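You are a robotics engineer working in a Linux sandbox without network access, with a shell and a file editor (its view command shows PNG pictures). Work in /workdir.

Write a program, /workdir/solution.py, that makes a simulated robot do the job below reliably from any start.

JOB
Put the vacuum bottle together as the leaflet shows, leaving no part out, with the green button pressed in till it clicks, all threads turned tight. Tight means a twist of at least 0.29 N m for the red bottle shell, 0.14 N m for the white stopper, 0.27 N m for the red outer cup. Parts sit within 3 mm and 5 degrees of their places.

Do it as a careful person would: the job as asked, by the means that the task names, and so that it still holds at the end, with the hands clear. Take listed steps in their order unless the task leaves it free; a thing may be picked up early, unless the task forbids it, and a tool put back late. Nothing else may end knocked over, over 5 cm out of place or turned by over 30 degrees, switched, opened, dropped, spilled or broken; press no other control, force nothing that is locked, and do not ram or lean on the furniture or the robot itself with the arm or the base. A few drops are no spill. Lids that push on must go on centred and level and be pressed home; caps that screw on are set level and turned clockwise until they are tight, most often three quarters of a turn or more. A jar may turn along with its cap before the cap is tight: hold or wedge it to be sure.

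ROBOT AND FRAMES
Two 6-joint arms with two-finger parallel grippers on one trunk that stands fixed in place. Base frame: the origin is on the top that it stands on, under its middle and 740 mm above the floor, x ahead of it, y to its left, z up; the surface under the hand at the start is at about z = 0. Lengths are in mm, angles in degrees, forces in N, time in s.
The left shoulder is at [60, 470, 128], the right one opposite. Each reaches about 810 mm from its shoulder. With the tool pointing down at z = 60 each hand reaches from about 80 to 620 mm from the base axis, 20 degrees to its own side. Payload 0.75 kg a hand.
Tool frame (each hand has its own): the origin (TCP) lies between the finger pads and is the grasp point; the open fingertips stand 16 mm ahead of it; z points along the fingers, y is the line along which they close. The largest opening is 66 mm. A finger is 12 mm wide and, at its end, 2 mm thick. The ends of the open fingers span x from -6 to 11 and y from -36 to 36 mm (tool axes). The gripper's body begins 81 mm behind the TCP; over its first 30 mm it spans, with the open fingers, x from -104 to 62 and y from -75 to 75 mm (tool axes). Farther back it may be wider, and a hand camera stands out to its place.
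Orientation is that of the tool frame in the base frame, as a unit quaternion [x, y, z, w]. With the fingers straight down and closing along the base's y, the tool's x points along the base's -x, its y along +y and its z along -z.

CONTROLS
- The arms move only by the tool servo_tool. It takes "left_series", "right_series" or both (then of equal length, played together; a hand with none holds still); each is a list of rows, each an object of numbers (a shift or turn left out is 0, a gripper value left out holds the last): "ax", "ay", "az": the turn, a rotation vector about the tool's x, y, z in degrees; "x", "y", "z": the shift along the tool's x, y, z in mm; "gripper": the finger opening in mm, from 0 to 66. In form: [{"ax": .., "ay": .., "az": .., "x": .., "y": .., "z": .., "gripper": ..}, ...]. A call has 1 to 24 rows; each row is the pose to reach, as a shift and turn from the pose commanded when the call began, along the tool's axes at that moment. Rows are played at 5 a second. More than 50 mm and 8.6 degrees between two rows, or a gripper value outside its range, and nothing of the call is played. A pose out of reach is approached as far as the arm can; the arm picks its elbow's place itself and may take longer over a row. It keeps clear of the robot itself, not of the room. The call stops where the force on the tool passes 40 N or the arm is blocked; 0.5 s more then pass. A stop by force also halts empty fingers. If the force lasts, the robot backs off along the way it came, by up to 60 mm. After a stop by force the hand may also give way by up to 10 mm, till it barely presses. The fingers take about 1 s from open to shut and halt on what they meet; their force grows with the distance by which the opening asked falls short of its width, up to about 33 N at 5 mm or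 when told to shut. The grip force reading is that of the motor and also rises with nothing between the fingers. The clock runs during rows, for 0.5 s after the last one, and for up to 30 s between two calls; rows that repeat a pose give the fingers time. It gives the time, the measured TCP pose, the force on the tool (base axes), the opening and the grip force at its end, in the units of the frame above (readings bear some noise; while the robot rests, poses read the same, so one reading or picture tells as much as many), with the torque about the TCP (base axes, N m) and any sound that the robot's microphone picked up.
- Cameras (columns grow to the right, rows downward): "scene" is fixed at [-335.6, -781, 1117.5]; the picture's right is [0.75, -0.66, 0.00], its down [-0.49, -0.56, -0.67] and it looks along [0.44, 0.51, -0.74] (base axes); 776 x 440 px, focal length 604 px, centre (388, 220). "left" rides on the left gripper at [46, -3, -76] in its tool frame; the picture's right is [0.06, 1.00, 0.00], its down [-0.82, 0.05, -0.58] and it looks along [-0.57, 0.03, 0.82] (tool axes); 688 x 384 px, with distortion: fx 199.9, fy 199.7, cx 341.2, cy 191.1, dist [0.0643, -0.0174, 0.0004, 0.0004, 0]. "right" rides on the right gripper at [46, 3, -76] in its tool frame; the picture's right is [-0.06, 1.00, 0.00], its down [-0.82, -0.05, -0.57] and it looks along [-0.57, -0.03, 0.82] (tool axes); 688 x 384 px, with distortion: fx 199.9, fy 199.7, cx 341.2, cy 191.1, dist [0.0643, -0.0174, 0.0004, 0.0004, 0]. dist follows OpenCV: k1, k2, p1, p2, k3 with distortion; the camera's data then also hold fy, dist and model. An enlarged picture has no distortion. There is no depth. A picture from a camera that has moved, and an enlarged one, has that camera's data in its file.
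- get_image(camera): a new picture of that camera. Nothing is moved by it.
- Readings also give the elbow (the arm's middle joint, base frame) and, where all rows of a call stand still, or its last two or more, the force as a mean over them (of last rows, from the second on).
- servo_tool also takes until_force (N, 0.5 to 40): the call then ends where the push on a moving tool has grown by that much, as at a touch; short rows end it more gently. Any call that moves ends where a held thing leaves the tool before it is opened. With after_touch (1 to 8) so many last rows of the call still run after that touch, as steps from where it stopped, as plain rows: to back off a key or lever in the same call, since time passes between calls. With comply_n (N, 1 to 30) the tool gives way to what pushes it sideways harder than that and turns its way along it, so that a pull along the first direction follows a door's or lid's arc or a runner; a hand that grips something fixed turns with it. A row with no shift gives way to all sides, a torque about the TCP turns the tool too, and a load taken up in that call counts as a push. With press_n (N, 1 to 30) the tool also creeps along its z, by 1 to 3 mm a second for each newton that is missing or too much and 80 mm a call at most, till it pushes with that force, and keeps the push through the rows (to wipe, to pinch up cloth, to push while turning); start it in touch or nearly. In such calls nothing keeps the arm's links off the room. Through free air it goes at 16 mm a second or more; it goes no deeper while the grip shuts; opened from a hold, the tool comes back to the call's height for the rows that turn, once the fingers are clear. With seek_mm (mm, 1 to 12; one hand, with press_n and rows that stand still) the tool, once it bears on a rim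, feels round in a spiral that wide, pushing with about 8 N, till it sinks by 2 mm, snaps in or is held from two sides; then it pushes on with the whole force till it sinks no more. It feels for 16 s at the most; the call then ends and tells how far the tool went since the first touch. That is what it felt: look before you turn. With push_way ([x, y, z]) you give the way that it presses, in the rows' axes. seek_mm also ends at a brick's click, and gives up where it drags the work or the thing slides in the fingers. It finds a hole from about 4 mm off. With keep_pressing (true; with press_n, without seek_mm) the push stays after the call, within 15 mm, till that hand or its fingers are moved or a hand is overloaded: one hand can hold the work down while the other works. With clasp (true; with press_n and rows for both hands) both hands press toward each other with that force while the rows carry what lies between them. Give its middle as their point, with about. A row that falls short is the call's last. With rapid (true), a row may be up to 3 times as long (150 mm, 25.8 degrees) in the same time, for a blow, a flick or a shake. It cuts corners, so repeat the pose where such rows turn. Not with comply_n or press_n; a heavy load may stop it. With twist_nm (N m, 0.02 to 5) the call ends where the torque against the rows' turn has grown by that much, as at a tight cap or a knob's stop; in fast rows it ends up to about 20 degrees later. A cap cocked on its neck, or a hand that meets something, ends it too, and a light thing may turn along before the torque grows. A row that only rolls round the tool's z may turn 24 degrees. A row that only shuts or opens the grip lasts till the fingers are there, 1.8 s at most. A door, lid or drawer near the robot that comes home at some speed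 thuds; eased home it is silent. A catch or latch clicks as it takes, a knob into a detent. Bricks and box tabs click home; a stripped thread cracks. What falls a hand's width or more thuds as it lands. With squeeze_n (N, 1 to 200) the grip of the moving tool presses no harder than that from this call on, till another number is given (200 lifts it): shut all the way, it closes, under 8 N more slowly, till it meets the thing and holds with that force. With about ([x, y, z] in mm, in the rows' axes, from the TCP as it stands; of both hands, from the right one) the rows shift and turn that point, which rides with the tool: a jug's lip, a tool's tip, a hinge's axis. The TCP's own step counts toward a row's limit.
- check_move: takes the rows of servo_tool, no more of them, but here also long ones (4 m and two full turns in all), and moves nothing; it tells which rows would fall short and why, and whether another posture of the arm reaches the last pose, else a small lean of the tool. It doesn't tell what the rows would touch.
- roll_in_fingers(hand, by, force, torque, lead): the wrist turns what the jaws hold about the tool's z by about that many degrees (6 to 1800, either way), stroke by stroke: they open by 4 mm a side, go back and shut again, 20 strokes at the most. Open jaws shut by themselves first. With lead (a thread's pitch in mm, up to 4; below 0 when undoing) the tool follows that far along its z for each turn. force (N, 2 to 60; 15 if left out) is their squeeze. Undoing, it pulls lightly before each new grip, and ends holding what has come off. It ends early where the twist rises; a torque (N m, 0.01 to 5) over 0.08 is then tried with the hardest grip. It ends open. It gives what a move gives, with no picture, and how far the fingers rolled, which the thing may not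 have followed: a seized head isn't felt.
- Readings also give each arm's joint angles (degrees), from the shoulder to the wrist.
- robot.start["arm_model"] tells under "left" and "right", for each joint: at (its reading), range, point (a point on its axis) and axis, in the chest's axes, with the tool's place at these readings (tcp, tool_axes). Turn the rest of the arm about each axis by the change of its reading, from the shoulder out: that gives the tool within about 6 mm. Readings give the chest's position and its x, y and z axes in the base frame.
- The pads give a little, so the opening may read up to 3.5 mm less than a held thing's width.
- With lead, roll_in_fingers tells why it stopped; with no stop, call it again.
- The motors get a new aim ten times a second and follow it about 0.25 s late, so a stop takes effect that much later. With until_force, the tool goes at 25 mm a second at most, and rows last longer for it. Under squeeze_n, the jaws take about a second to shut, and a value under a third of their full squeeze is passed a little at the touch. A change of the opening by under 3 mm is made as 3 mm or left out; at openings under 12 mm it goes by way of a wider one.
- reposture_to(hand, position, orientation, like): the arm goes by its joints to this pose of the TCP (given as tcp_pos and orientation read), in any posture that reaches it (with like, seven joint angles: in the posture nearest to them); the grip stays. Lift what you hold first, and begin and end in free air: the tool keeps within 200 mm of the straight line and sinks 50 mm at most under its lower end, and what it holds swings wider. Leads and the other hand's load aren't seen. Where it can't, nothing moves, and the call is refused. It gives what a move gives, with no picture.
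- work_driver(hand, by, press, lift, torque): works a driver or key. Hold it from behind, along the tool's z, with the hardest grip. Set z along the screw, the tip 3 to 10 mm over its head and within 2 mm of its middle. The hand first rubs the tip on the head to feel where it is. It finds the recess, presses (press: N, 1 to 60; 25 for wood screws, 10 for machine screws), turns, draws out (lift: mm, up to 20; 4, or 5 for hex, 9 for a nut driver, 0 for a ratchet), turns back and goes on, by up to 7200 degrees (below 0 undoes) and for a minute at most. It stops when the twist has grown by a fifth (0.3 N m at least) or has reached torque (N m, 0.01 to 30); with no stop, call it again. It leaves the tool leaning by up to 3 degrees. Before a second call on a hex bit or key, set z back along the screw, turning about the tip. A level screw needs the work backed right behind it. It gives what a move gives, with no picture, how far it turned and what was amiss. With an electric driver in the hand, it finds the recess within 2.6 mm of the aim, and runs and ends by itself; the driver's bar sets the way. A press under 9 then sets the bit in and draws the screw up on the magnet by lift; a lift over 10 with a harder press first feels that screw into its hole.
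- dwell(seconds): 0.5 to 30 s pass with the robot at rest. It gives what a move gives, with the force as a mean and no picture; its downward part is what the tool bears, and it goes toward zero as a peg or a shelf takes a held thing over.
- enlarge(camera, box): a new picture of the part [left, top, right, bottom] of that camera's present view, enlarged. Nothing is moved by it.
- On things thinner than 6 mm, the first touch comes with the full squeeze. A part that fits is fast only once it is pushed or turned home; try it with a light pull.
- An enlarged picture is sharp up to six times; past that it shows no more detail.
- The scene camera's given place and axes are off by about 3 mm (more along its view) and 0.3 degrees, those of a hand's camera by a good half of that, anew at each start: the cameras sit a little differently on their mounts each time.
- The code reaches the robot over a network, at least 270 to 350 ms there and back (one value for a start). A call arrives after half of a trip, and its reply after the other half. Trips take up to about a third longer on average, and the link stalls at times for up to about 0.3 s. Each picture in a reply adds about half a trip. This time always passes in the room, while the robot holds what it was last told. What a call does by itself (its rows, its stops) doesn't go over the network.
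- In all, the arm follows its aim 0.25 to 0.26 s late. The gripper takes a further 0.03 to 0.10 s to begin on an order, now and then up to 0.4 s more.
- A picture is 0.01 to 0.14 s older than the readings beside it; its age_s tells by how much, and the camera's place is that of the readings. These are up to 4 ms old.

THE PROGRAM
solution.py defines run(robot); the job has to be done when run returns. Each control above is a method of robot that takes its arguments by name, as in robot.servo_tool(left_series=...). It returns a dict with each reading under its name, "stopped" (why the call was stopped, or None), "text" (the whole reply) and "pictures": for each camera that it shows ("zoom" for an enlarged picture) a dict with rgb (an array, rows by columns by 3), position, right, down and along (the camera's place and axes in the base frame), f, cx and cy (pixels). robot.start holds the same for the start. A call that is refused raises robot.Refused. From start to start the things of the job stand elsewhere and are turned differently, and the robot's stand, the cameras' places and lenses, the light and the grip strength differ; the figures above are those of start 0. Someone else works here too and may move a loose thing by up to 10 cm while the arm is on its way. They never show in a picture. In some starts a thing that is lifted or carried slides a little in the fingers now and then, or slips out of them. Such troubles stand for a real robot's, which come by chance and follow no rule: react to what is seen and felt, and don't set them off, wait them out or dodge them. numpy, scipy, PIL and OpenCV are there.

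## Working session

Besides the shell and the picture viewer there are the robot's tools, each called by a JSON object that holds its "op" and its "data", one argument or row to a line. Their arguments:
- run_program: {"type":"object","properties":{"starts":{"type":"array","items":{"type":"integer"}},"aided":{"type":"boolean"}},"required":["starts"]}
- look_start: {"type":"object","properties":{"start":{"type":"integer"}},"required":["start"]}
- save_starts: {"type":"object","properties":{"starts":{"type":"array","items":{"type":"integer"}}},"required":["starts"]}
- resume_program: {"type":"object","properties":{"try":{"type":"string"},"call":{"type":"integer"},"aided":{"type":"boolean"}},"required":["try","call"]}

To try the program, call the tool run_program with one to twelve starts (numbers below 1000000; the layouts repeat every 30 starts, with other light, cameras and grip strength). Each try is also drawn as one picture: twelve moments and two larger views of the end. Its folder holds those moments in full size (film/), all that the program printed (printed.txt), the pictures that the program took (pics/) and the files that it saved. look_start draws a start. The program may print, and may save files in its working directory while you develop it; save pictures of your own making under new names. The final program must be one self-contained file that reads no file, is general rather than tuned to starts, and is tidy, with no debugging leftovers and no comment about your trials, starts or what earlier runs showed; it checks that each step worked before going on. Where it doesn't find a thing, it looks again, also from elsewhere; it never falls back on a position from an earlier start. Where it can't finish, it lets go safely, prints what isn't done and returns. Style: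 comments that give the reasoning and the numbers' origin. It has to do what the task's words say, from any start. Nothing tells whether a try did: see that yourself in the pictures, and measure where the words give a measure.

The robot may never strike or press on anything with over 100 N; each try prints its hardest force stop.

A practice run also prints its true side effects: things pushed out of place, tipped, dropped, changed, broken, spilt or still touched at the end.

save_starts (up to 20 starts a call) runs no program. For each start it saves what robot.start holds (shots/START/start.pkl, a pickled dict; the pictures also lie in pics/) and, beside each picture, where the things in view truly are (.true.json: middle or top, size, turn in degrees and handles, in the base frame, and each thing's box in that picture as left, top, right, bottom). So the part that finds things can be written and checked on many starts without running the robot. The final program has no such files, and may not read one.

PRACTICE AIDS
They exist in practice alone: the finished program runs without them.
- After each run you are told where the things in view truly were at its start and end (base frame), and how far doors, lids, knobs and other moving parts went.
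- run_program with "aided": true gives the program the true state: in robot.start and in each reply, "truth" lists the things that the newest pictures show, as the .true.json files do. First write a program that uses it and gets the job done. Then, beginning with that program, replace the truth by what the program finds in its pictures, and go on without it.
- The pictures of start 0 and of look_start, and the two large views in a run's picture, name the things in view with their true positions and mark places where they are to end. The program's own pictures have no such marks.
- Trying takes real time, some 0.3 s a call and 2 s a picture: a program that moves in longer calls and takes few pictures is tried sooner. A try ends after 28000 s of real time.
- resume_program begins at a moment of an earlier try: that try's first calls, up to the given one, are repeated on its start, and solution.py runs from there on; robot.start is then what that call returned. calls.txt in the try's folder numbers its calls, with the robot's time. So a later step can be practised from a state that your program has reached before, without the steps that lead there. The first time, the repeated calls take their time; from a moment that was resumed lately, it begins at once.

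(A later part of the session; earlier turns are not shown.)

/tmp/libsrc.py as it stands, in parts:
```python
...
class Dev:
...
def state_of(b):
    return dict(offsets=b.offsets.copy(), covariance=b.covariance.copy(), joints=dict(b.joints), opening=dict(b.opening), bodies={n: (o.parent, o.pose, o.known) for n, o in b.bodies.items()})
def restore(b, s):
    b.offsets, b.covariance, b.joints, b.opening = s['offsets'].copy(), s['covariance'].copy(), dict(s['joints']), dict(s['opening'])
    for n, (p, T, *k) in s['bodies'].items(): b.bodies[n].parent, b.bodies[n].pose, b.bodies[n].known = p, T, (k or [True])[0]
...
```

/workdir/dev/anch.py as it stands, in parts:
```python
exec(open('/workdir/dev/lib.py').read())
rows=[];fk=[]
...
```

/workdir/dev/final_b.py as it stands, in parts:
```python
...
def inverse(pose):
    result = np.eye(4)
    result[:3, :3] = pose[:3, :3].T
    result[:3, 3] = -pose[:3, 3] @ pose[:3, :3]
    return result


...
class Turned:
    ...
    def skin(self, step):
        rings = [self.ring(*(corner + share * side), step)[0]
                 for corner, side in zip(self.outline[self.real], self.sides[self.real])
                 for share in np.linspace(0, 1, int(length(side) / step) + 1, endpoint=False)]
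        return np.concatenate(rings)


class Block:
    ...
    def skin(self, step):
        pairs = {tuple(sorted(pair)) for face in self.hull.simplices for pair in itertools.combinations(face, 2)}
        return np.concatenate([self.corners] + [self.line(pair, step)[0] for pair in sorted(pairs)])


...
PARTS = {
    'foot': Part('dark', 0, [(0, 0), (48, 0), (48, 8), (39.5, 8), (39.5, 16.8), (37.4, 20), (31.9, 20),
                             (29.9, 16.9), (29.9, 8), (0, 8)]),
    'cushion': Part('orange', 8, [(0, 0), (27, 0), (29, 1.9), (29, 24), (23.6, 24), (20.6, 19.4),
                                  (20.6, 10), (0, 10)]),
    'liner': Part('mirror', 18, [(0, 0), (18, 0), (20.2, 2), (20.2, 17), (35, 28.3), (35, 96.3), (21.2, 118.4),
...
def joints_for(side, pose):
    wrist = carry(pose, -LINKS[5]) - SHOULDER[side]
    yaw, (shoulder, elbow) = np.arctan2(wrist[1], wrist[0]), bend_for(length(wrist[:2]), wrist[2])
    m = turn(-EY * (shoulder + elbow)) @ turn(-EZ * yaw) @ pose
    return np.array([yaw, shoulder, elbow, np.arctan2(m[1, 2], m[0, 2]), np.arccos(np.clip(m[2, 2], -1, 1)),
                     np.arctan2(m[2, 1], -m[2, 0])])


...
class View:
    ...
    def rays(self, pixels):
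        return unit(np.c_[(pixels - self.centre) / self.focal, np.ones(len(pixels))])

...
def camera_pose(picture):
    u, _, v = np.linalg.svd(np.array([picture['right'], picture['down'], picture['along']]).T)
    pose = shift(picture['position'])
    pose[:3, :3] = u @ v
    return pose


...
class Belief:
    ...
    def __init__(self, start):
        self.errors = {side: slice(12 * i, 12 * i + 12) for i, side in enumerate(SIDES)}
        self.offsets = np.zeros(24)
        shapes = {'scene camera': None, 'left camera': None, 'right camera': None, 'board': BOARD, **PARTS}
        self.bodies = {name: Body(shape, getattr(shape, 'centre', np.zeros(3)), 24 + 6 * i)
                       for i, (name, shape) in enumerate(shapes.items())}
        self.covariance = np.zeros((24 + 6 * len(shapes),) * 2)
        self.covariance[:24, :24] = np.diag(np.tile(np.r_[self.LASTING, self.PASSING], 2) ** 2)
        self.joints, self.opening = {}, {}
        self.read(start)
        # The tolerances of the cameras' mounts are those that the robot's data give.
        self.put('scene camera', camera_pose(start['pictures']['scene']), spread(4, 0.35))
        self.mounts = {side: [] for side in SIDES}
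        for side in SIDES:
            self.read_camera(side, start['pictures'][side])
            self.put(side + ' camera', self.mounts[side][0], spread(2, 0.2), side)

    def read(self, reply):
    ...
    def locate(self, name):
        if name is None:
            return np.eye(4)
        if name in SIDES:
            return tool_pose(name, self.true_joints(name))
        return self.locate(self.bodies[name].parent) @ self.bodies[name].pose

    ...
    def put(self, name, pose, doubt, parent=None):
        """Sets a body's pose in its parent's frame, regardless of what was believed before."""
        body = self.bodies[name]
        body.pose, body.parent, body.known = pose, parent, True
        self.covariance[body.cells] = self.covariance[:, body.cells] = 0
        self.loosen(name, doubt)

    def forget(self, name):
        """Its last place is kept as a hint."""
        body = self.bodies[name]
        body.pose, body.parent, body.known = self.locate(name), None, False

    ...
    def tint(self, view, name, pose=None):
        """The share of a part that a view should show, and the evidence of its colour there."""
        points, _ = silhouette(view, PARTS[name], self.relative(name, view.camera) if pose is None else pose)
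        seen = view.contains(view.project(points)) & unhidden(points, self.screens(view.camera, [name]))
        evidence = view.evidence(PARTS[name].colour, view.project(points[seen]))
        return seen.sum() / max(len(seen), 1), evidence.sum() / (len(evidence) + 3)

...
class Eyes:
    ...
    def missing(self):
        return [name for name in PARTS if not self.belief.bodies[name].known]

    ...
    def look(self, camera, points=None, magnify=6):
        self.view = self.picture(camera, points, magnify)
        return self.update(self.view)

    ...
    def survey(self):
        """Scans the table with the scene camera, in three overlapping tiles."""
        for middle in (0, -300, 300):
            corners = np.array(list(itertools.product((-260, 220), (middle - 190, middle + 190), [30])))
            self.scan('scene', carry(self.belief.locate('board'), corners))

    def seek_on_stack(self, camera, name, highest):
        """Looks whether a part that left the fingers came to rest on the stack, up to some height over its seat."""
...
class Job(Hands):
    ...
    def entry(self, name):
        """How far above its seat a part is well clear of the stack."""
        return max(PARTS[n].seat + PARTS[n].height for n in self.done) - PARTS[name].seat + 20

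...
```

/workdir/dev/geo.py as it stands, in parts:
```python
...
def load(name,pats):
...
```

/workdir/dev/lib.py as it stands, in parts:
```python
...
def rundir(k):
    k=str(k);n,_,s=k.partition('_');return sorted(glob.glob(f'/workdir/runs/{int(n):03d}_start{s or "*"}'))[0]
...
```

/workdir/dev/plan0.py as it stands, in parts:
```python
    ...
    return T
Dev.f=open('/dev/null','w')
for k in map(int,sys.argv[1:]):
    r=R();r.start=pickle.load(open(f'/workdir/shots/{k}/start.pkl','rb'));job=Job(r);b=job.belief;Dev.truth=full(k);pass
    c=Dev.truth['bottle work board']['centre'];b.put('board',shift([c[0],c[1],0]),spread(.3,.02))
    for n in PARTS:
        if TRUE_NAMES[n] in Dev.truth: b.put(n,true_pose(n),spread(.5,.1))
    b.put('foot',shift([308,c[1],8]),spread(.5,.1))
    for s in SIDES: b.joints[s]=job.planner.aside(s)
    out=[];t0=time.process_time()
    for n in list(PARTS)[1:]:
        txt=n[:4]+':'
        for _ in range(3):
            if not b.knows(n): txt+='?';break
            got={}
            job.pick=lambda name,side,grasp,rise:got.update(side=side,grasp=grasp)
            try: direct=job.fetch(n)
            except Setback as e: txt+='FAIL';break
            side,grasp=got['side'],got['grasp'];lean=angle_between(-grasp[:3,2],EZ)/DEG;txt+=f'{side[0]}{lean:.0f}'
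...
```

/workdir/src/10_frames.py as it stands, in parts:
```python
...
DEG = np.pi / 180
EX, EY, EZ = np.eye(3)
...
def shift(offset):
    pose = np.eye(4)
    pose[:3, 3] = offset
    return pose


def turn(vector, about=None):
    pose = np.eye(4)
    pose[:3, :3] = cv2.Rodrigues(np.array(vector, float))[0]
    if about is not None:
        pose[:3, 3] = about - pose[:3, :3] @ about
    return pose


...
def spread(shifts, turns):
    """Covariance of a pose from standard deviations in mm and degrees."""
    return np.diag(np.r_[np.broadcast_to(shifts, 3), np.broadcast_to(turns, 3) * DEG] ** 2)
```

View /tmp/a.png

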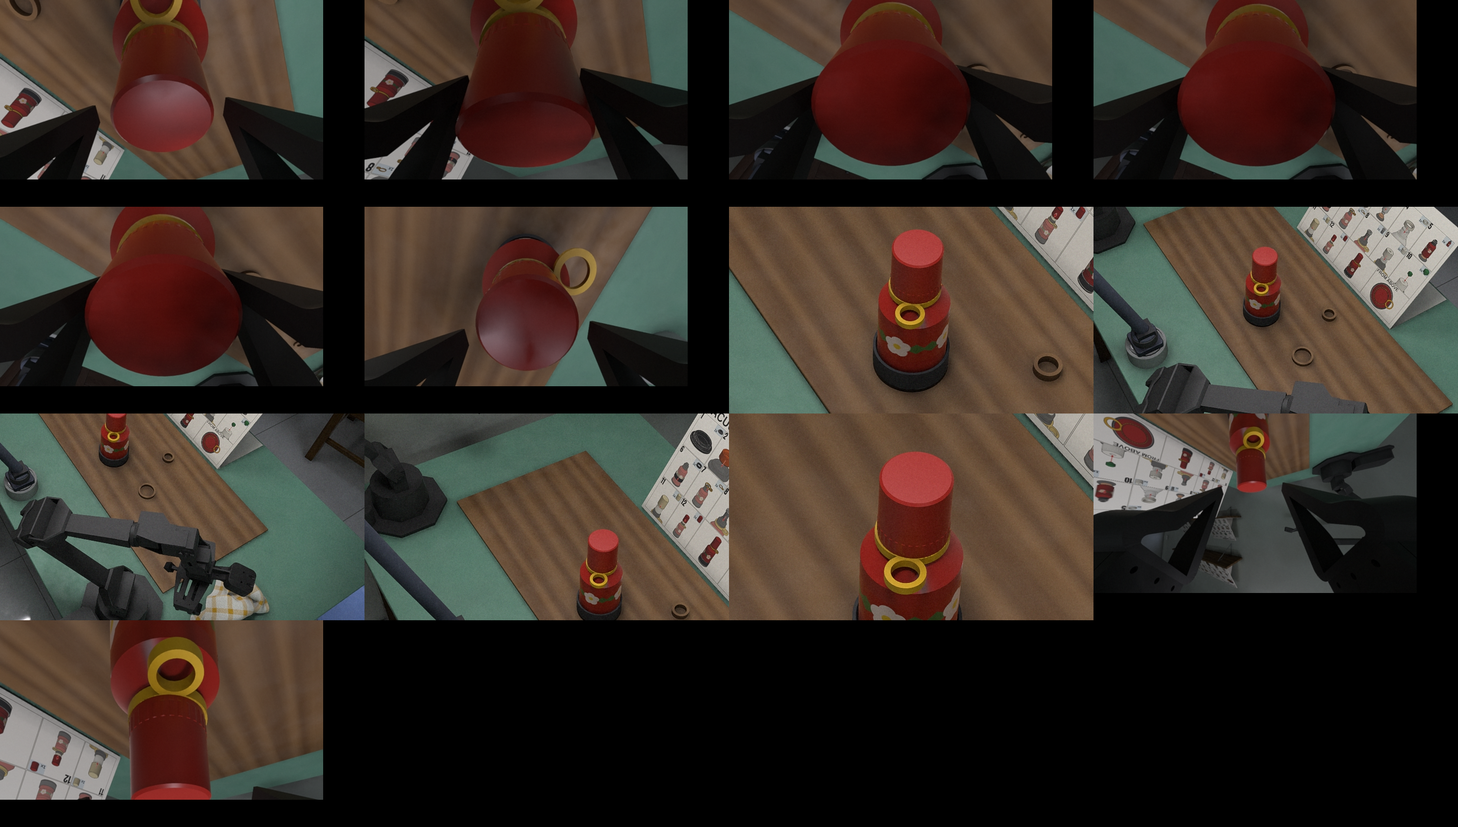

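```bash
cd /workdir && d=runs/056_start3023; uniq -c $d/printed.txt; ls $d $d/pics | head -14 | tr '\n' ' '; sed -n '880,905p' $d/calls.txt | tr '\n' ';'; echo; sed -n 75,217p src/40_view.py
```

```text
      1 shell: twisted with 0.49 N m
      1 ring: the hand was stopped
      1 stopper: twisted with 0.27 N m
      1 outer cup: twisted with 0.49 N m
     14 stopper: no hand can get at it
      1 Not done: stopper, button, inner cup, outer cup
runs/056_start3023: calls.txt film film.png pics printed.txt solution.py  runs/056_start3023/pics: 000_left.json 000_left.png 000_right.json 000_right.png 000_scene.json 880 1515.5 s servo_tool;881 1517.4 s servo_tool;882 1518.6 s servo_tool;883 1520.6 s servo_tool;884 1522.4 s servo_tool;885 1522.7 s enlarge;886 1528.1 s servo_tool;887 1531.9 s servo_tool;888 1532.2 s enlarge;889 1532.9 s enlarge;890 1533.7 s enlarge;891 1534.5 s enlarge;892 1535.4 s enlarge;893 1545.6 s servo_tool;894 1548.8 s servo_tool;895 1549.8 s reposture_to;896 1550.1 s enlarge;897 1550.9 s enlarge;898 1553.6 s servo_tool;899 1556.9 s servo_tool;900 1560.0 s servo_tool;
        rows, columns = self.cells(pixels)
        along, across = (np.exp(-0.5 * (self.edge_maps[(way + k) % self.DIRECTIONS, rows, columns] / tolerance) ** 2)
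                         for k in (0, self.DIRECTIONS // 2))
        return (along - 0.4 * across) * self.contains(pixels)

    def crossings(self, pixels, normals, span):
        """Offsets and weights of the five strongest edges that cross each normal within the span."""
        steps = np.arange(-span - 2, span + 3)[:, None]
        colours = 0
        for sideways in (-1.5, 0, 1.5):
            at = np.float32((pixels + sideways * normals[:, ::-1] * [1, -1])[:, None] + steps * normals[:, None])
            colours += cv2.remap(self.log, at[..., 0], at[..., 1], cv2.INTER_LINEAR, borderMode=cv2.BORDER_REPLICATE)
        slope = length(colours[:, 2:] - colours[:, :-2]) / 6
        before, here, after = slope[:, :-2], slope[:, 1:-1], slope[:, 2:]
        peaks = np.where((here > before) & (here >= after), here, 0)
        best = np.argsort(-peaks, 1)[:, :5]
        before, after, peaks = (np.take_along_axis(a, best, 1) for a in (before, after, peaks))
        offsets = best - span + np.clip(0.5 * (before - after) / np.minimum(before - 2 * peaks + after, -1e-9), -.5, .5)
        return offsets, peaks ** 2 / (peaks ** 2 + 0.04 ** 2)  # a step of 4 % a pixel counts half


def unhidden(points, pieces, slack=1.0):
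    """Which points the camera sees past the pieces."""
    ways = length(points)
    seen = np.ones(len(points), bool)
    for shape, pose in pieces:
        seen &= shape.pierce(inverse(pose)[:3, 3], points / ways[:, None] @ pose[:3, :3]) > ways - slack
    return seen


def silhouette(view, shape, pose):
    """Points on the near side of a shape, evenly spread over its image, and the area of each."""
    pixels = view.project(carry(pose, shape.skin))
    low, high = (np.clip(corner, -0.2 * view.size, 1.2 * view.size) for corner in (pixels.min(0), pixels.max(0)))
    shares = (np.mgrid[:18, :18].reshape(2, -1).T + 0.5) / 18
    rays = view.rays(low + shares * (high - low))
    ways = shape.pierce(inverse(pose)[:3, 3], rays @ pose[:3, :3])
    return (rays * ways[:, None].clip(0, 1e6))[ways < np.inf], np.prod(high - low) / len(shares)


class Edges:
    """The edges that a view would show of some pieces, at about every fourth pixel."""

    def __init__(self, view, pieces, screens):
        found = []
        for shape, pose in pieces:
            step = 4 * length(carry(pose, shape.middle)) / view.focal
            points, directions = shape.edges(inverse(pose)[:3, 3], np.clip(step, shape.reach / 40, shape.reach / 6))
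            found.append(np.c_[carry(pose, points), directions @ pose[:3, :3].T])
        found = np.concatenate(found)
        found = found[unhidden(found[:, :3], pieces, 0.6)]
        whole = len(found)
        found = found[(found[:, 2] > 10) & view.contains(view.project(found[:, :3]))]
        found = found[unhidden(found[:, :3], screens)]
        self.share = len(found) / max(whole, 1)
        self.view, self.pieces, self.points = view, pieces, found[:, :3]
        self.pixels = view.project(self.points)
        self.normals = unit(view.project(self.points + 0.05 * found[:, 3:]) - self.pixels)[:, ::-1] * [1, -1]

    def __len__(self):
        return len(self.points)

    def flow(self, pivot):
        """How each point's pixel moves with a twist about the pivot."""
        depth = self.points[:, 2:, None]
        along = np.dstack([np.tile(np.eye(2), (len(self), 1, 1)), -self.points[:, :2, None] / depth])
        along *= self.view.focal / depth
        return np.dstack([along, np.cross((self.points - pivot)[:, None], along)])

    def beside(self, pixels):
        return unhidden(1e4 * self.view.rays(pixels), self.pieces)

    def on_outline(self):
        """Which points border on the background, where an edge can be counted on."""
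        return self.beside(self.pixels + 1.5 * self.normals) != self.beside(self.pixels - 1.5 * self.normals)

    def surround(self, gap):
        """Pixels of the background at some gap from the edges."""
        pixels = np.r_[self.pixels + gap * self.normals, self.pixels - gap * self.normals]
        return pixels[self.beside(pixels)]


class Match:
    """The pose near a guess at which a body's edges lie best on those of a view.

    pieces(pose) gives the body's pieces; doubt is the guess's covariance about the body's pivot.
    """

    FEWEST = 14

    def __init__(self, view, pieces, pivot, guess, doubt, screens):
        self.pose, self.quality, self.share, self.merit = guess, 0, 0, -np.inf
        edges = Edges(view, pieces(guess), screens)
        if len(edges) < self.FEWEST:
            return
        self.share = edges.share
        twist = self.search(edges, carry(guess, pivot), doubt)
        for span, widths in ((7, (2.5, 2, 1.5)), (5, (1.5, 1.2, 1)), (3, (1, 0.8, 0.8))):
            self.pose = twisted(guess, twist, pivot)
            edges = Edges(view, pieces(self.pose), screens)
            if len(edges) < self.FEWEST:
                return
            offsets, strengths = view.crossings(edges.pixels, edges.normals, span)
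            rows = np.einsum('ni,nij->nj', edges.normals, edges.flow(carry(self.pose, pivot)))
            step = np.zeros(6)
            for width in widths:  # each point is drawn to its edges by their nearness, ever more choosily
                pulls = strengths * np.exp(-0.5 * ((offsets - (rows @ step)[:, None]) / width) ** 2)
                total = pulls.sum(1)
                weights = total / (total + 0.3) / width ** 2
                information = rows.T * weights @ rows
                gradient = rows.T @ (weights * (pulls * offsets).sum(1) / (total + 1e-12))
                step = np.linalg.solve(np.eye(6) + doubt @ information, doubt @ gradient - twist)
            twist = twist + step
        self.pose = twisted(self.pose, step, pivot)
        self.edges, self.share, self.support = edges, edges.share, pulls.max(1)
        outline = edges.on_outline()
        self.weights = 0.15 + outline
        self.quality = self.support @ self.weights / self.weights.sum()
        self.merit = (self.support - 0.2 - 0.2 * outline).sum()  # tells poses of one shape apart
        # Neighbouring points err alike, so all of them count as 12 that are good to half a pixel
        # and to the 0.2 mm of the outlines.
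        error = np.hypot(0.5, 0.2 * view.focal / np.median(length(edges.points)))
        trust = min(12, len(edges) / 4) / len(edges) * (width / error) ** 2
        self.information, self.gradient = trust * information, trust * (gradient - information @ step)

    @staticmethod
    def search(edges, pivot, doubt):
        """Tries random twists within the doubt, in ever narrower rounds about the best."""
        values, vectors = np.linalg.eigh(doubt)
        root = vectors * np.sqrt(np.maximum(values, 0))
        some = slice(None, None, len(edges) // 120 + 1)
        flow = edges.flow(pivot)[some] @ root
        squares, ways = np.linalg.eigh(np.einsum('nij,nik->jk', flow, flow) / len(flow))
        root, flow, sways = root @ ways, flow @ ways, np.sqrt(np.maximum(squares, 1e-9))
        best, scope = np.zeros(6), sways.max()
        random = np.random.default_rng(0)
        while scope > 0.9:
            tries = best + random.normal(size=(900, 6)) * np.minimum(1.5 * scope / sways, 1.2) * (sways > scope / 8)
            tries[0] = best
            pixels = edges.pixels[some] + (flow @ tries.T).transpose(2, 0, 1)
            scores = edges.view.edge_likeness(pixels, edges.normals[some], max(1.2, scope / 3)).mean(1)
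            best, scope = tries[np.argmax(scores - 0.004 * (tries ** 2).sum(1))], scope / 2.5
        return root @ best
```

{"op": "save_starts", "data": {
  "starts": [3023]
}}

```text
shots/3023: start.pkl, pics/000_scene.true.json, pics/000_right.true.json, pics/000_left.true.json
```

```bash
cd /workdir && cat > /tmp/rp.py <<'E'
exec(open('/workdir/dev/lib.py').read())
d=rundir('56_3023');os.chdir('/tmp')
def pic(n):
    j=json.load(open(f'{d}/pics/{n}_zoom.json'));j['rgb']=np.array(Image.open(f'{d}/pics/{n}_zoom.png').convert('RGB'));return j
class R:
    start=pickle.load(open('/workdir/shots/3023/start.pkl','rb'))
    class Refused(Exception): pass
    queue=[]
    def enlarge(self,**k): print('   asked box',k['box'],'f',round(R.start['pictures']['scene']['f']*776/(k['box'][2]-k['box'][0])));return dict(pictures=dict(zoom=pic(R.queue.pop(0))),text='')
j=Job(R());b=j.belief;e=j.eyes
b.put('board',shift((363,-40,0)),spread((2,2,.3),(.05,.05,.5)))
b.put('foot',shift((305,-42,8)),spread((2,2,.4),(.4,.4,5)))
for n in list(PARTS)[1:]: b.put(n,shift(EZ*PARTS[n].seat)@turn(-EZ*130*DEG),spread(.5,(.5,.5,5)),'foot')
j.done=list(PARTS)
R.queue=[952];print(e.look('scene',e.skin(*PARTS),6));print({n:np.round(b.tint(e.view,n),2) for n in PARTS})
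b.forget('stopper');j.done=j.done[:8]
R.queue=[953,954,955,956,956];e.survey();print(R.queue,e.missing())
e.seek_on_stack('scene','stopper',j.entry('stopper')-20);print(e.missing(),pic(956)['cx'],pic(956)['cy'])
v=View('scene camera',pic(956));c=b.locate('scene camera');r=c[:3,:3]@v.rays(v.size[None]/2)[0];t=(305-c[0,3])/r[0];print('picture centre at',c[:3,3]+t*r)
E
python3 /tmp/rp.py 2>&1 | cut -c1-220; sed -n 1,101p src/10_frames.py | sed -n 20,101p
```

```text
   asked box [324, 147, 511, 253] f 2508
[1 0s] LOOK scene camera f2509
[1 0s]       + board      q0.72 vis0.18 n75 sur1.3 jump [3.8 2.8 5. ] [-0.2 -0.   0.1] 
[1 0s]       + shell      q0.73 vis0.25 n137 sur0.4 jump [0.1 0.1 1.7] [-0.2  0.1 -0.1] 
[1 0s]       + bumper     q0.82 vis0.33 n151 sur0.7 jump [-0.4 -0.2 -1.1] [-0.5 -0.1 -0.1] 
[1 0s]       + ring       q0.71 vis0.58 n204 sur1.2 jump [-0.7 -0.7 -2.1] [-0.2 -0.2 -0.1] 
[1 0s]       - foot       q0.99 vis0.05 n34 sur2.3 jump [ 0.5 -1.1  1.6] [ 0.4  0.  -0.2] 
[1 0s]       + outer cup  q0.85 vis0.82 n207 sur0.8 jump [ 0.4 -0.3  0.1] [0.5 0.  0. ] 
['board', 'shell', 'bumper', 'ring', 'outer cup']
{'foot': array([0.05, 0.11]), 'cushion': array([0., 0.]), 'liner': array([0., 0.]), 'gasket': array([0., 0.]), 'shell': array([0.48, 0.68]), 'bumper': array([0.33, 0.87]), 'ring': array([0.57, 0.86]), 'strainer': array([
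   asked box [243, 118, 623, 334] f 1234
[2 0s] LOOK scene camera f1237
[2 0s]       + board      q0.94 vis0.42 n179 sur0.8 jump [0.  0.1 1.8] [-0. -0.  0.] 
[2 0s]       + shell      q0.66 vis0.26 n75 sur0.6 jump [0.  0.1 1.1] [0.1 0.3 0.3] 
[2 0s]       + bumper     q0.76 vis0.32 n73 sur0.2 jump [-0.   0.1 -0.1] [-0.2  0.   0.1] 
[2 0s]       + ring       q0.73 vis0.57 n97 sur0.6 jump [-0.2 -0.2 -0.2] [-0.   0.1 -0.5] 
[2 0s]       - foot       q0.92 vis0.06 n17 sur1.5 jump [ 0.4 -0.8  1. ] [ 0.3  0.  -0.2] 
[2 0s]       + outer cup  q0.82 vis0.83 n102 sur0.4 jump [ 0.1 -0.2  0.4] [0.3 0.1 0.1] 
   asked box [289, 276, 418, 350] f 3636
[3 0s] LOOK scene camera f998
[3 0s]       + board      q0.81 vis0.53 n227 sur0.3 jump [-0.1 -0.1  0.6] [ 0. -0.  0.] 
[3 0s]       + shell      q0.68 vis0.26 n60 sur0.4 jump [0.  0.  0.6] [0.  0.2 0.2] 
[3 0s]       + bumper     q0.61 vis0.33 n60 sur0.2 jump [ 0.   0.1 -0.1] [-0.2 -0.1 -0. ] 
[3 0s]       + ring       q0.71 vis0.58 n79 sur0.4 jump [-0.1 -0.1 -0.1] [ 0.  -0.  -0.2] 
[3 0s]       + outer cup  q0.83 vis0.46 n45 sur0.5 jump [ 0.1 -0.1  0.5] [0.1 0.1 0. ] 
   asked box [314, 280, 443, 353] f 3636
[4 0s] LOOK scene camera f1489
[4 0s]       + board      q0.94 vis0.31 n134 sur0.3 jump [ 0.  -0.   0.1] [-0.  -0.1  0. ] 
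[4 0s]       + shell      q0.71 vis0.26 n90 sur0.3 jump [0.  0.1 0.7] [-0.1  0.1  0.1] 
[4 0s]       + bumper     q0.82 vis0.28 n76 sur0.1 jump [ 0.  0. -0.] [-0.1  0.  -0.1] 
[4 0s]       + ring       q0.74 vis0.58 n120 sur0.3 jump [-0.1 -0.1 -0.4] [ 0.   0.1 -0.2] 
[4 0s]       + outer cup  q0.87 vis0.82 n122 sur0.3 jump [ 0.  -0.1  0.3] [0.2 0.  0.1] 
   asked box [272, 174, 742, 440] f 998
[5 0s] LOOK scene camera f3594
[5 0s]       + shell      q0.75 vis0.25 n139 sur0.4 jump [-0.1 -0.1 -0.9] [ 0.  -0.5 -0.5] 
[5 0s]       - bumper     q0.86 vis0.06 n40 sur0.6 jump [-0.1 -0.1  0. ] [0.2 0.1 0.2] 
[5 0s]       + ring       q0.64 vis0.58 n291 sur0.4 jump [-0.1  0.1 -2.2] [ 0.1 -0.2  0.2] 
[5 0s]       + outer cup  q0.83 vis0.82 n297 sur0.6 jump [-0.2  0.2 -1.2] [-0.1 -0.2 -0.1] 
   asked box [217, 60, 531, 238] f 1494
[6 0s] LOOK scene camera f3594
[6 0s]       + shell      q0.75 vis0.25 n138 sur0.3 jump [-0.  -0.  -0.6] [ 0.  -0.3 -0.3] 
[6 0s]       - bumper     q0.86 vis0.06 n40 sur0.5 jump [-0.1 -0.1  0. ] [0.2 0.1 0.2] 
[6 0s]       + ring       q0.64 vis0.58 n291 sur0.2 jump [-0.1  0.1 -1.8] [ 0.1 -0.1  0.1] 
[6 0s]       + outer cup  q0.83 vis0.82 n297 sur0.3 jump [-0.1  0.1 -0.9] [-0.1 -0.1  0. ] 
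[] ['stopper']
   asked box [357, 138, 486, 211] f 3636
[7 0s] REFUSED enlarge pop from empty list
Traceback (most recent call last):
  File "/tmp/rp.py", line 18, in <module>
    e.seek_on_stack('scene','stopper',j.entry('stopper')-20);print(e.missing(),pic(956)['cx'],pic(956)['cy'])
    ~~~~~~~~~~~~~~~^^^^^^^^^^^^^^^^^^^^^^^^^^^^^^^^^^^^^^^^^
  File "/tmp/libsrc.py", line 1770, in seek_on_stack
    view = self.close_up(camera, middle, part.reach + highest / 2 + 15)
  File "/tmp/libsrc.py", line 1584, in close_up
    return self.picture(camera, spot + reach * np.r_[np.eye(3), -np.eye(3)])
           ~~~~~~~~~~~~^^^^^^^^^^^^^^^^^^^^^^^^^^^^^^^^^^^^^^^^^^^^^^^^^^^^^
  File "/tmp/libsrc.py", line 1574, in picture
    picture = self.arms.call('enlarge', camera=camera, box=frame)['pictures']['zoom']
              ~~~~~~~~~~~~~~^^^^^^^^^^^^^^^^^^^^^^^^^^^^^^^^^^^^^
  File "/tmp/libsrc.py", line 2579, in <lambda>
    setattr(cls, name, lambda self, *a, **k: fn(old, self, *a, **k))
                                             ~~^^^^^^^^^^^^^^^^^^^^
  File "/tmp/libsrc.py", line 2583, in _
    try: r = old(self, control, **k)
             ~~~^^^^^^^^^^^^^^^^^^^^
  File "/tmp/libsrc.py", line 937, in call
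    reply = getattr(self.robot, control)(**arguments)
  File "/tmp/rp.py", line 9, in enlarge
    def enlarge(self,**k): print('   asked box',k['box'],'f',round(R.start['pictures']['scene']['f']*776/(k['box'][2]-k['box'][0])));return dict(pictures=dict(zoom=pic(R.queue.pop(0))),text='')
                                                                                                                                                                        ~~~~~~~~~~~^^^
IndexError: pop from empty list
    """A move did not have its effect; the step is taken up again after a new look."""


# ---------------------------------------------------------------------------------------------
# Frames: a pose is a 4 x 4 matrix, a twist is (shift, rotation vector).

def length(v):
    return np.linalg.norm(v, axis=-1)


def unit(v):
    return v / np.maximum(length(v), 1e-12)[..., None]


def cross_matrix(v):
    return np.array([[0, -v[2], v[1]], [v[2], 0, -v[0]], [-v[1], v[0], 0]])


def angle_between(a, b):
    return np.arccos(np.clip(unit(a) @ unit(b), -1, 1))


def round_about(count, first=0):
    """Level unit vectors, evenly spread."""
    angles = first + np.arange(count) * 2 * np.pi / count
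    return np.c_[np.cos(angles), np.sin(angles), 0 * angles]


def shift(offset):
    pose = np.eye(4)
    pose[:3, 3] = offset
    return pose


def turn(vector, about=None):
    pose = np.eye(4)
    pose[:3, :3] = cv2.Rodrigues(np.array(vector, float))[0]
    if about is not None:
        pose[:3, 3] = about - pose[:3, :3] @ about
    return pose


def swing(a, b, about=None):
    """The shortest turn that takes direction a to direction b."""
    axis = np.cross(a, b)
    return turn((unit(axis) if length(axis) > 1e-9 else EY) * angle_between(a, b), about)


def inverse(pose):
    result = np.eye(4)
    result[:3, :3] = pose[:3, :3].T
    result[:3, 3] = -pose[:3, 3] @ pose[:3, :3]
    return result


def carry(pose, points):
    return points @ pose[:3, :3].T + pose[:3, 3]


def twisted(pose, twist, point):
    """The pose after a twist about one of its own points; the twist is in the outer axes."""
    return shift(twist[:3]) @ turn(twist[3:], carry(pose, point)) @ pose


def twist_between(a, b, point=np.zeros(3)):
    """The twist that takes pose a to pose b: the inverse of twisted()."""
    m = b[:3, :3] @ a[:3, :3].T
    sine = np.array([m[2, 1] - m[1, 2], m[0, 2] - m[2, 0], m[1, 0] - m[0, 1]]) / 2
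    angle = np.arctan2(length(sine), (np.trace(m) - 1) / 2)
    return np.r_[carry(b, point) - carry(a, point), unit(sine) * angle]


def transfer(rotation, point):
    """Matrix that gives a twist about another point and in other axes."""
    matrix = np.kron(np.eye(2), rotation.T)
    matrix[:3, 3:] = -rotation.T @ cross_matrix(point)
    return matrix


def spread(shifts, turns):
    """Covariance of a pose from standard deviations in mm and degrees."""
    return np.diag(np.r_[np.broadcast_to(shifts, 3), np.broadcast_to(turns, 3) * DEG] ** 2)
```

```bash
cd /workdir && python3 - <<'E'
s=open('/tmp/rp.py').read()
s=s[:s.index("R.queue=[952]")]+'''
Dev.f=open('/dev/null','w')
R.queue=[952];e.look('scene',e.skin(*PARTS),6)
p=pic(956);k=p['f']/R.start['pictures']['scene']['f'];print('box of call 892 begins at',round(388-p['cx']/k),round(220-p['cy']/k))
st=state_of(b)
for n in ('stopper','ring'):
    restore(b,st);b.forget(n);j.done=list(PARTS)[:list(PARTS).index(n)];print(n)
    R.queue=[956];e.seek_on_stack('scene',n,j.entry(n)-20);print('   missing',e.missing())
# the hand's look of call 885, first to set the arm right, then with the eye believed where it was put
restore(b,st);b.joints['right']=joints_for('right',camera_pose(pic(948))@inverse(b.mounts['right'][0]))
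for n in (869,948):
    b.joints['right']=joints_for('right',camera_pose(pic(n))@inverse(b.mounts['right'][0]));R.queue=[n];print(e.look('right'))
for eye in (-92,-105):
    s2=state_of(b);b.put('ring',inverse(b.locate('foot'))@shift(b.locate('ring')[:3,3])@turn(EZ*eye*DEG),spread(.5,(.5,.5,1)),'foot')
    t=b.tint(View('right camera',pic(948),e.lenses['right'].gain),'ring')
    R.queue=[948];print(eye,np.round(t,2),e.look('right'),'missing',e.missing());restore(b,s2)
'''
open('/tmp/rp.py','w').write(s)
E
python3 /tmp/rp.py 2>&1 | cut -c1-200
```

```text
   asked box [324, 147, 511, 253] f 2508
box of call 892 begins at 355 146
stopper
   asked box [357, 138, 486, 211] f 3636
   missing ['stopper']
ring
   asked box [356, 146, 485, 220] f 3636
   missing []
   asked box [0, 0, 688, 384] f 682
['right', 'board', 'shell', 'outer cup']
   asked box [0, 0, 688, 384] f 682
['right', 'shell', 'ring', 'bumper']
   asked box [0, 0, 688, 384] f 682
-92 [ 0.51 -0.25] ['right', 'shell'] missing []
   asked box [0, 0, 688, 384] f 682
-105 [ 0.5  -0.31] ['right', 'shell', 'outer cup', 'bumper'] missing []
```

```bash
cd /workdir && cmp solution.py dev/final_b.py && echo same && wc -l solution.py src/*.py
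```

```text
same
  2537 solution.py
   101 src/10_frames.py
   226 src/20_shapes.py
   114 src/30_arm.py
   217 src/40_view.py
   246 src/50_belief.py
   171 src/60_motion.py
   281 src/65_plan.py
   177 src/68_search.py
   249 src/70_eyes.py
   765 src/80_job.py
  5084 total
```

```bash
cd /workdir && grep -n "def update" -A75 src/70_eyes.py
```

```text
112:    def update(self, view, again=False):
113-        """Fits all that should show in a view, and forgets what is gone. Returns the names of what was seen."""
114-        belief, hands = self.belief, [side for side in SIDES if view.camera == side + ' camera']
115-        if hands and not self.steady(view):
116-            again = self.orient(view, hands[0], 0)
117-        sizes = {}  # in pixels
118-        for name in filter(belief.knows, PARTS):
119-            centre = carry(inverse(belief.locate(view.camera)), belief.centre(name))
120-            size = view.focal * PARTS[name].reach / length(centre)
121-            if view.contains(view.project(centre), -size):
122-                sizes[name] = size
123-        # What stands still sets the camera right, before what is held is fitted.
124-        names = sorted((name for name in sizes if not belief.holder(name)), key=sizes.get, reverse=True)
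125-        seen = [name for name in hands + ['board'] + names if self.fit(view, name)]
126-        for name in names:
127-            if name in seen or not belief.knows(name):
128-                continue
129-            share, tint = belief.tint(view, name)
130-            stack = belief.stack()
131-            mover = 'foot' if name in stack and not set(stack) & set(seen) else name
132-            covered = name in stack and set(self.lost_over_stack()) - {'gasket'}  # that is too thin to hide anything
133-            if share > 0.3 and belief.bodies[mover].parent != 'foot' and self.refit(view, name, mover):
134-                seen.append(name)
135-            elif share > 0.5 and sizes[name] > 6 and not covered:
136-                if hands and not again and sizes[name] > 20:  # the camera's own aim may be what is wrong
137-                    again = True
138-                    if self.orient(view, hands[0], 0.07):
139-                        return self.update(view, again)
140-                # The liner has no colour of its own, so its edges have to tell; chance fits up to a quarter of them.
141-                edgeless = mover == 'liner' and sizes[name] > 30 and belief.match(view, name).quality < 0.25
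142-                if (tint < -0.3 or edgeless) and self.steady(view):
143-                    log('GONE', name, mover, share, tint)
144-                    belief.forget(mover)
145-        return seen + [name for name in sizes if belief.holder(name) and self.fit_held(view, name)]
146-
147-    def look(self, camera, points=None, magnify=6):
148-        self.view = self.picture(camera, points, magnify)
149-        return self.update(self.view)
150-
151-    def steady(self, view):
152-        """Whether the camera's own aim is known well enough to tell where things are."""
153-        return np.trace(self.belief.doubt(view.camera, 'board')[3:, 3:]) < (1.2 * DEG) ** 2
154-
155-    def adopt(self, view, sighting, lead=0):
156-        log('FOUND', sighting.name, view.camera, sighting.score, sighting.merit)
157-        self.belief.put(sighting.name, sighting.guess, sighting.doubt)
158-        self.belief.accept(view, sighting.name, sighting.match)
159-        self.leads[sighting.name] = lead
160-
161-    def search(self, view, names):
162-        """Looks for some of the missing parts; each find masks its pixels for the next round."""
163-        found = []
164-        while self.steady(view) and set(names) & set(self.missing()):
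165-            sightings = Search(self.belief, view).best([name for name in self.missing() if name in names])
166-            for sighting in sightings:
167-                if sighting.name not in found:
168-                    self.adopt(view, sighting)
169-                    found.append(sighting.name)
170-            if not sightings:
171-                break
172-        return found
173-
174-    def examine(self, camera, name):
175-        """Tries all the ways in which a loose part may rest against a close-up. Returns whether it was seen."""
176-        belief, centre = self.belief, self.belief.centre(name)
177-        if not self.lenses[camera].contains(self.pixels(camera, centre)):
178-            return False
179-        view = self.close_up(camera, centre, PARTS[name].reach + 12)
180-        seen = name in self.update(view)
181-        if not belief.knows(name):
182-            return bool(self.search(view, [name]))
183-        if belief.bodies[name].parent is None and name != 'foot' and self.steady(view):
184-            search = Search(belief, view, [name])
185-            present = Sighting(search, name, belief.locate(name), spread(2, 3))
186-            for rival in search.on_table(name)[:1]:
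187-                distance, angle = apart(name, belief.locate(name), rival.pose)
```

```bash
cd /workdir && grep -n "self.done\|def \|stack()" src/80_job.py
```

```text
13:    def __init__(self, robot):
22:    def go(self, side, joints, opening=None):
31:    def park(self, *sides):
36:    def come_to(self, side, pose, opening=None):
42:    def withdraw(self, side):
54:    def go_and_see(self, spot, good_leans, fair_leans):
69:    def reach(self, name, side, grasp):
74:        def goal(back):
83:        def confirm():
104:    def missed(self, name, side, how):
109:    def seize(self, name, side):
120:    def loosen_grip(self, side):
124:    def check_hold(self, name, side, points=None, magnify=2):
137:    def pick(self, name, side, grasp, rise):
149:    def aligned(self, name, side, target):
153:    def hover(self, name, side, target):
163:            self.check_hold(name, side, self.eyes.skin(name, *belief.stack()[-2:]), 3)
165:    def sink(self, name, side, target, height, force=0, stride=8):
168:        def level():
186:    def let_go(self, name, side, parent):
195:    def set_down(self, name, side, place, grasp):
205:    def bear_down(self, side, pose, most, home):
228:    def __init__(self, gates, release=0, push=8, higher=4.5, cocked=7):
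259:    def __init__(self, robot):
261:        self.done = ['foot']
266:    def due(self):
267:        return next((name for name in PARTS if name not in self.done), None)
269:    def seat(self, name):
276:    def misfit(self, name):
282:    def entry(self, name):
284:        return max(PARTS[n].seat + PARTS[n].height for n in self.done) - PARTS[name].seat + 20
286:    def on_seat(self, name):
296:    def begin(self):
305:    def find_all(self, name):
309:        def scan_stack(camera):
310:            if belief.knows('foot') and name in self.handled and name in eyes.lost_over_stack():
340:    def look_closely(self, name):
354:    def seat_stations(self, name):
359:    def best_stopover(self, name, arrival):
375:    def plan(self, name):
385:    def plan_with(self, name, grip):
402:    def in_the_way(self, name):
406:                for n in PARTS if belief.knows(n) and n not in (name, *belief.stack())}
418:    def fetch(self, name):
436:    def stop_over(self, name):
447:    def put_on(self, name):
465:        if not (self.check_hold(name, side) or name in self.eyes.look('scene', self.eyes.skin(name, *self.done))):
480:    def thread_in(self, name, side, gate, below):
486:            def target(height=gate + 5):
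490:            self.eyes.look('scene', self.eyes.skin(name, *self.done))
499:    def inspect(self, name, side, height=0):
504:                seen += self.eyes.look(camera, self.eyes.skin(name, *self.done), 6 if camera == 'scene' else 2)
513:    def view_from_aside(self, name):
519:            if name not in self.eyes.look(side, self.eyes.skin(name, *self.done), 3):
526:    def press(self, name):
531:        def base(lean):
546:        def above(gap):  # its highest spot
578:    def screw(self, name):
607:    def upright(self, name, height):
612:    def wind_back(self, name, side):
616:        def hand(spin):
629:    def stroke(self, name, side, twists):
653:    def clicked(self):
656:    def make_fast(self, name):
658:        def home(limit):  # once it is down and level, the stack leaves it no room sideways
680:    def advance(self, name):
696:            self.done.append(name)
698:    def recover(self):
724:    def assemble(self):
737:            if 'gasket' in self.done and not self.belief.bodies['gasket'].known:  # it only leaves with the liner
740:            self.done = list(itertools.takewhile(self.belief.stack().__contains__, self.done))
742:    def leave(self):
756:def run(robot):
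```

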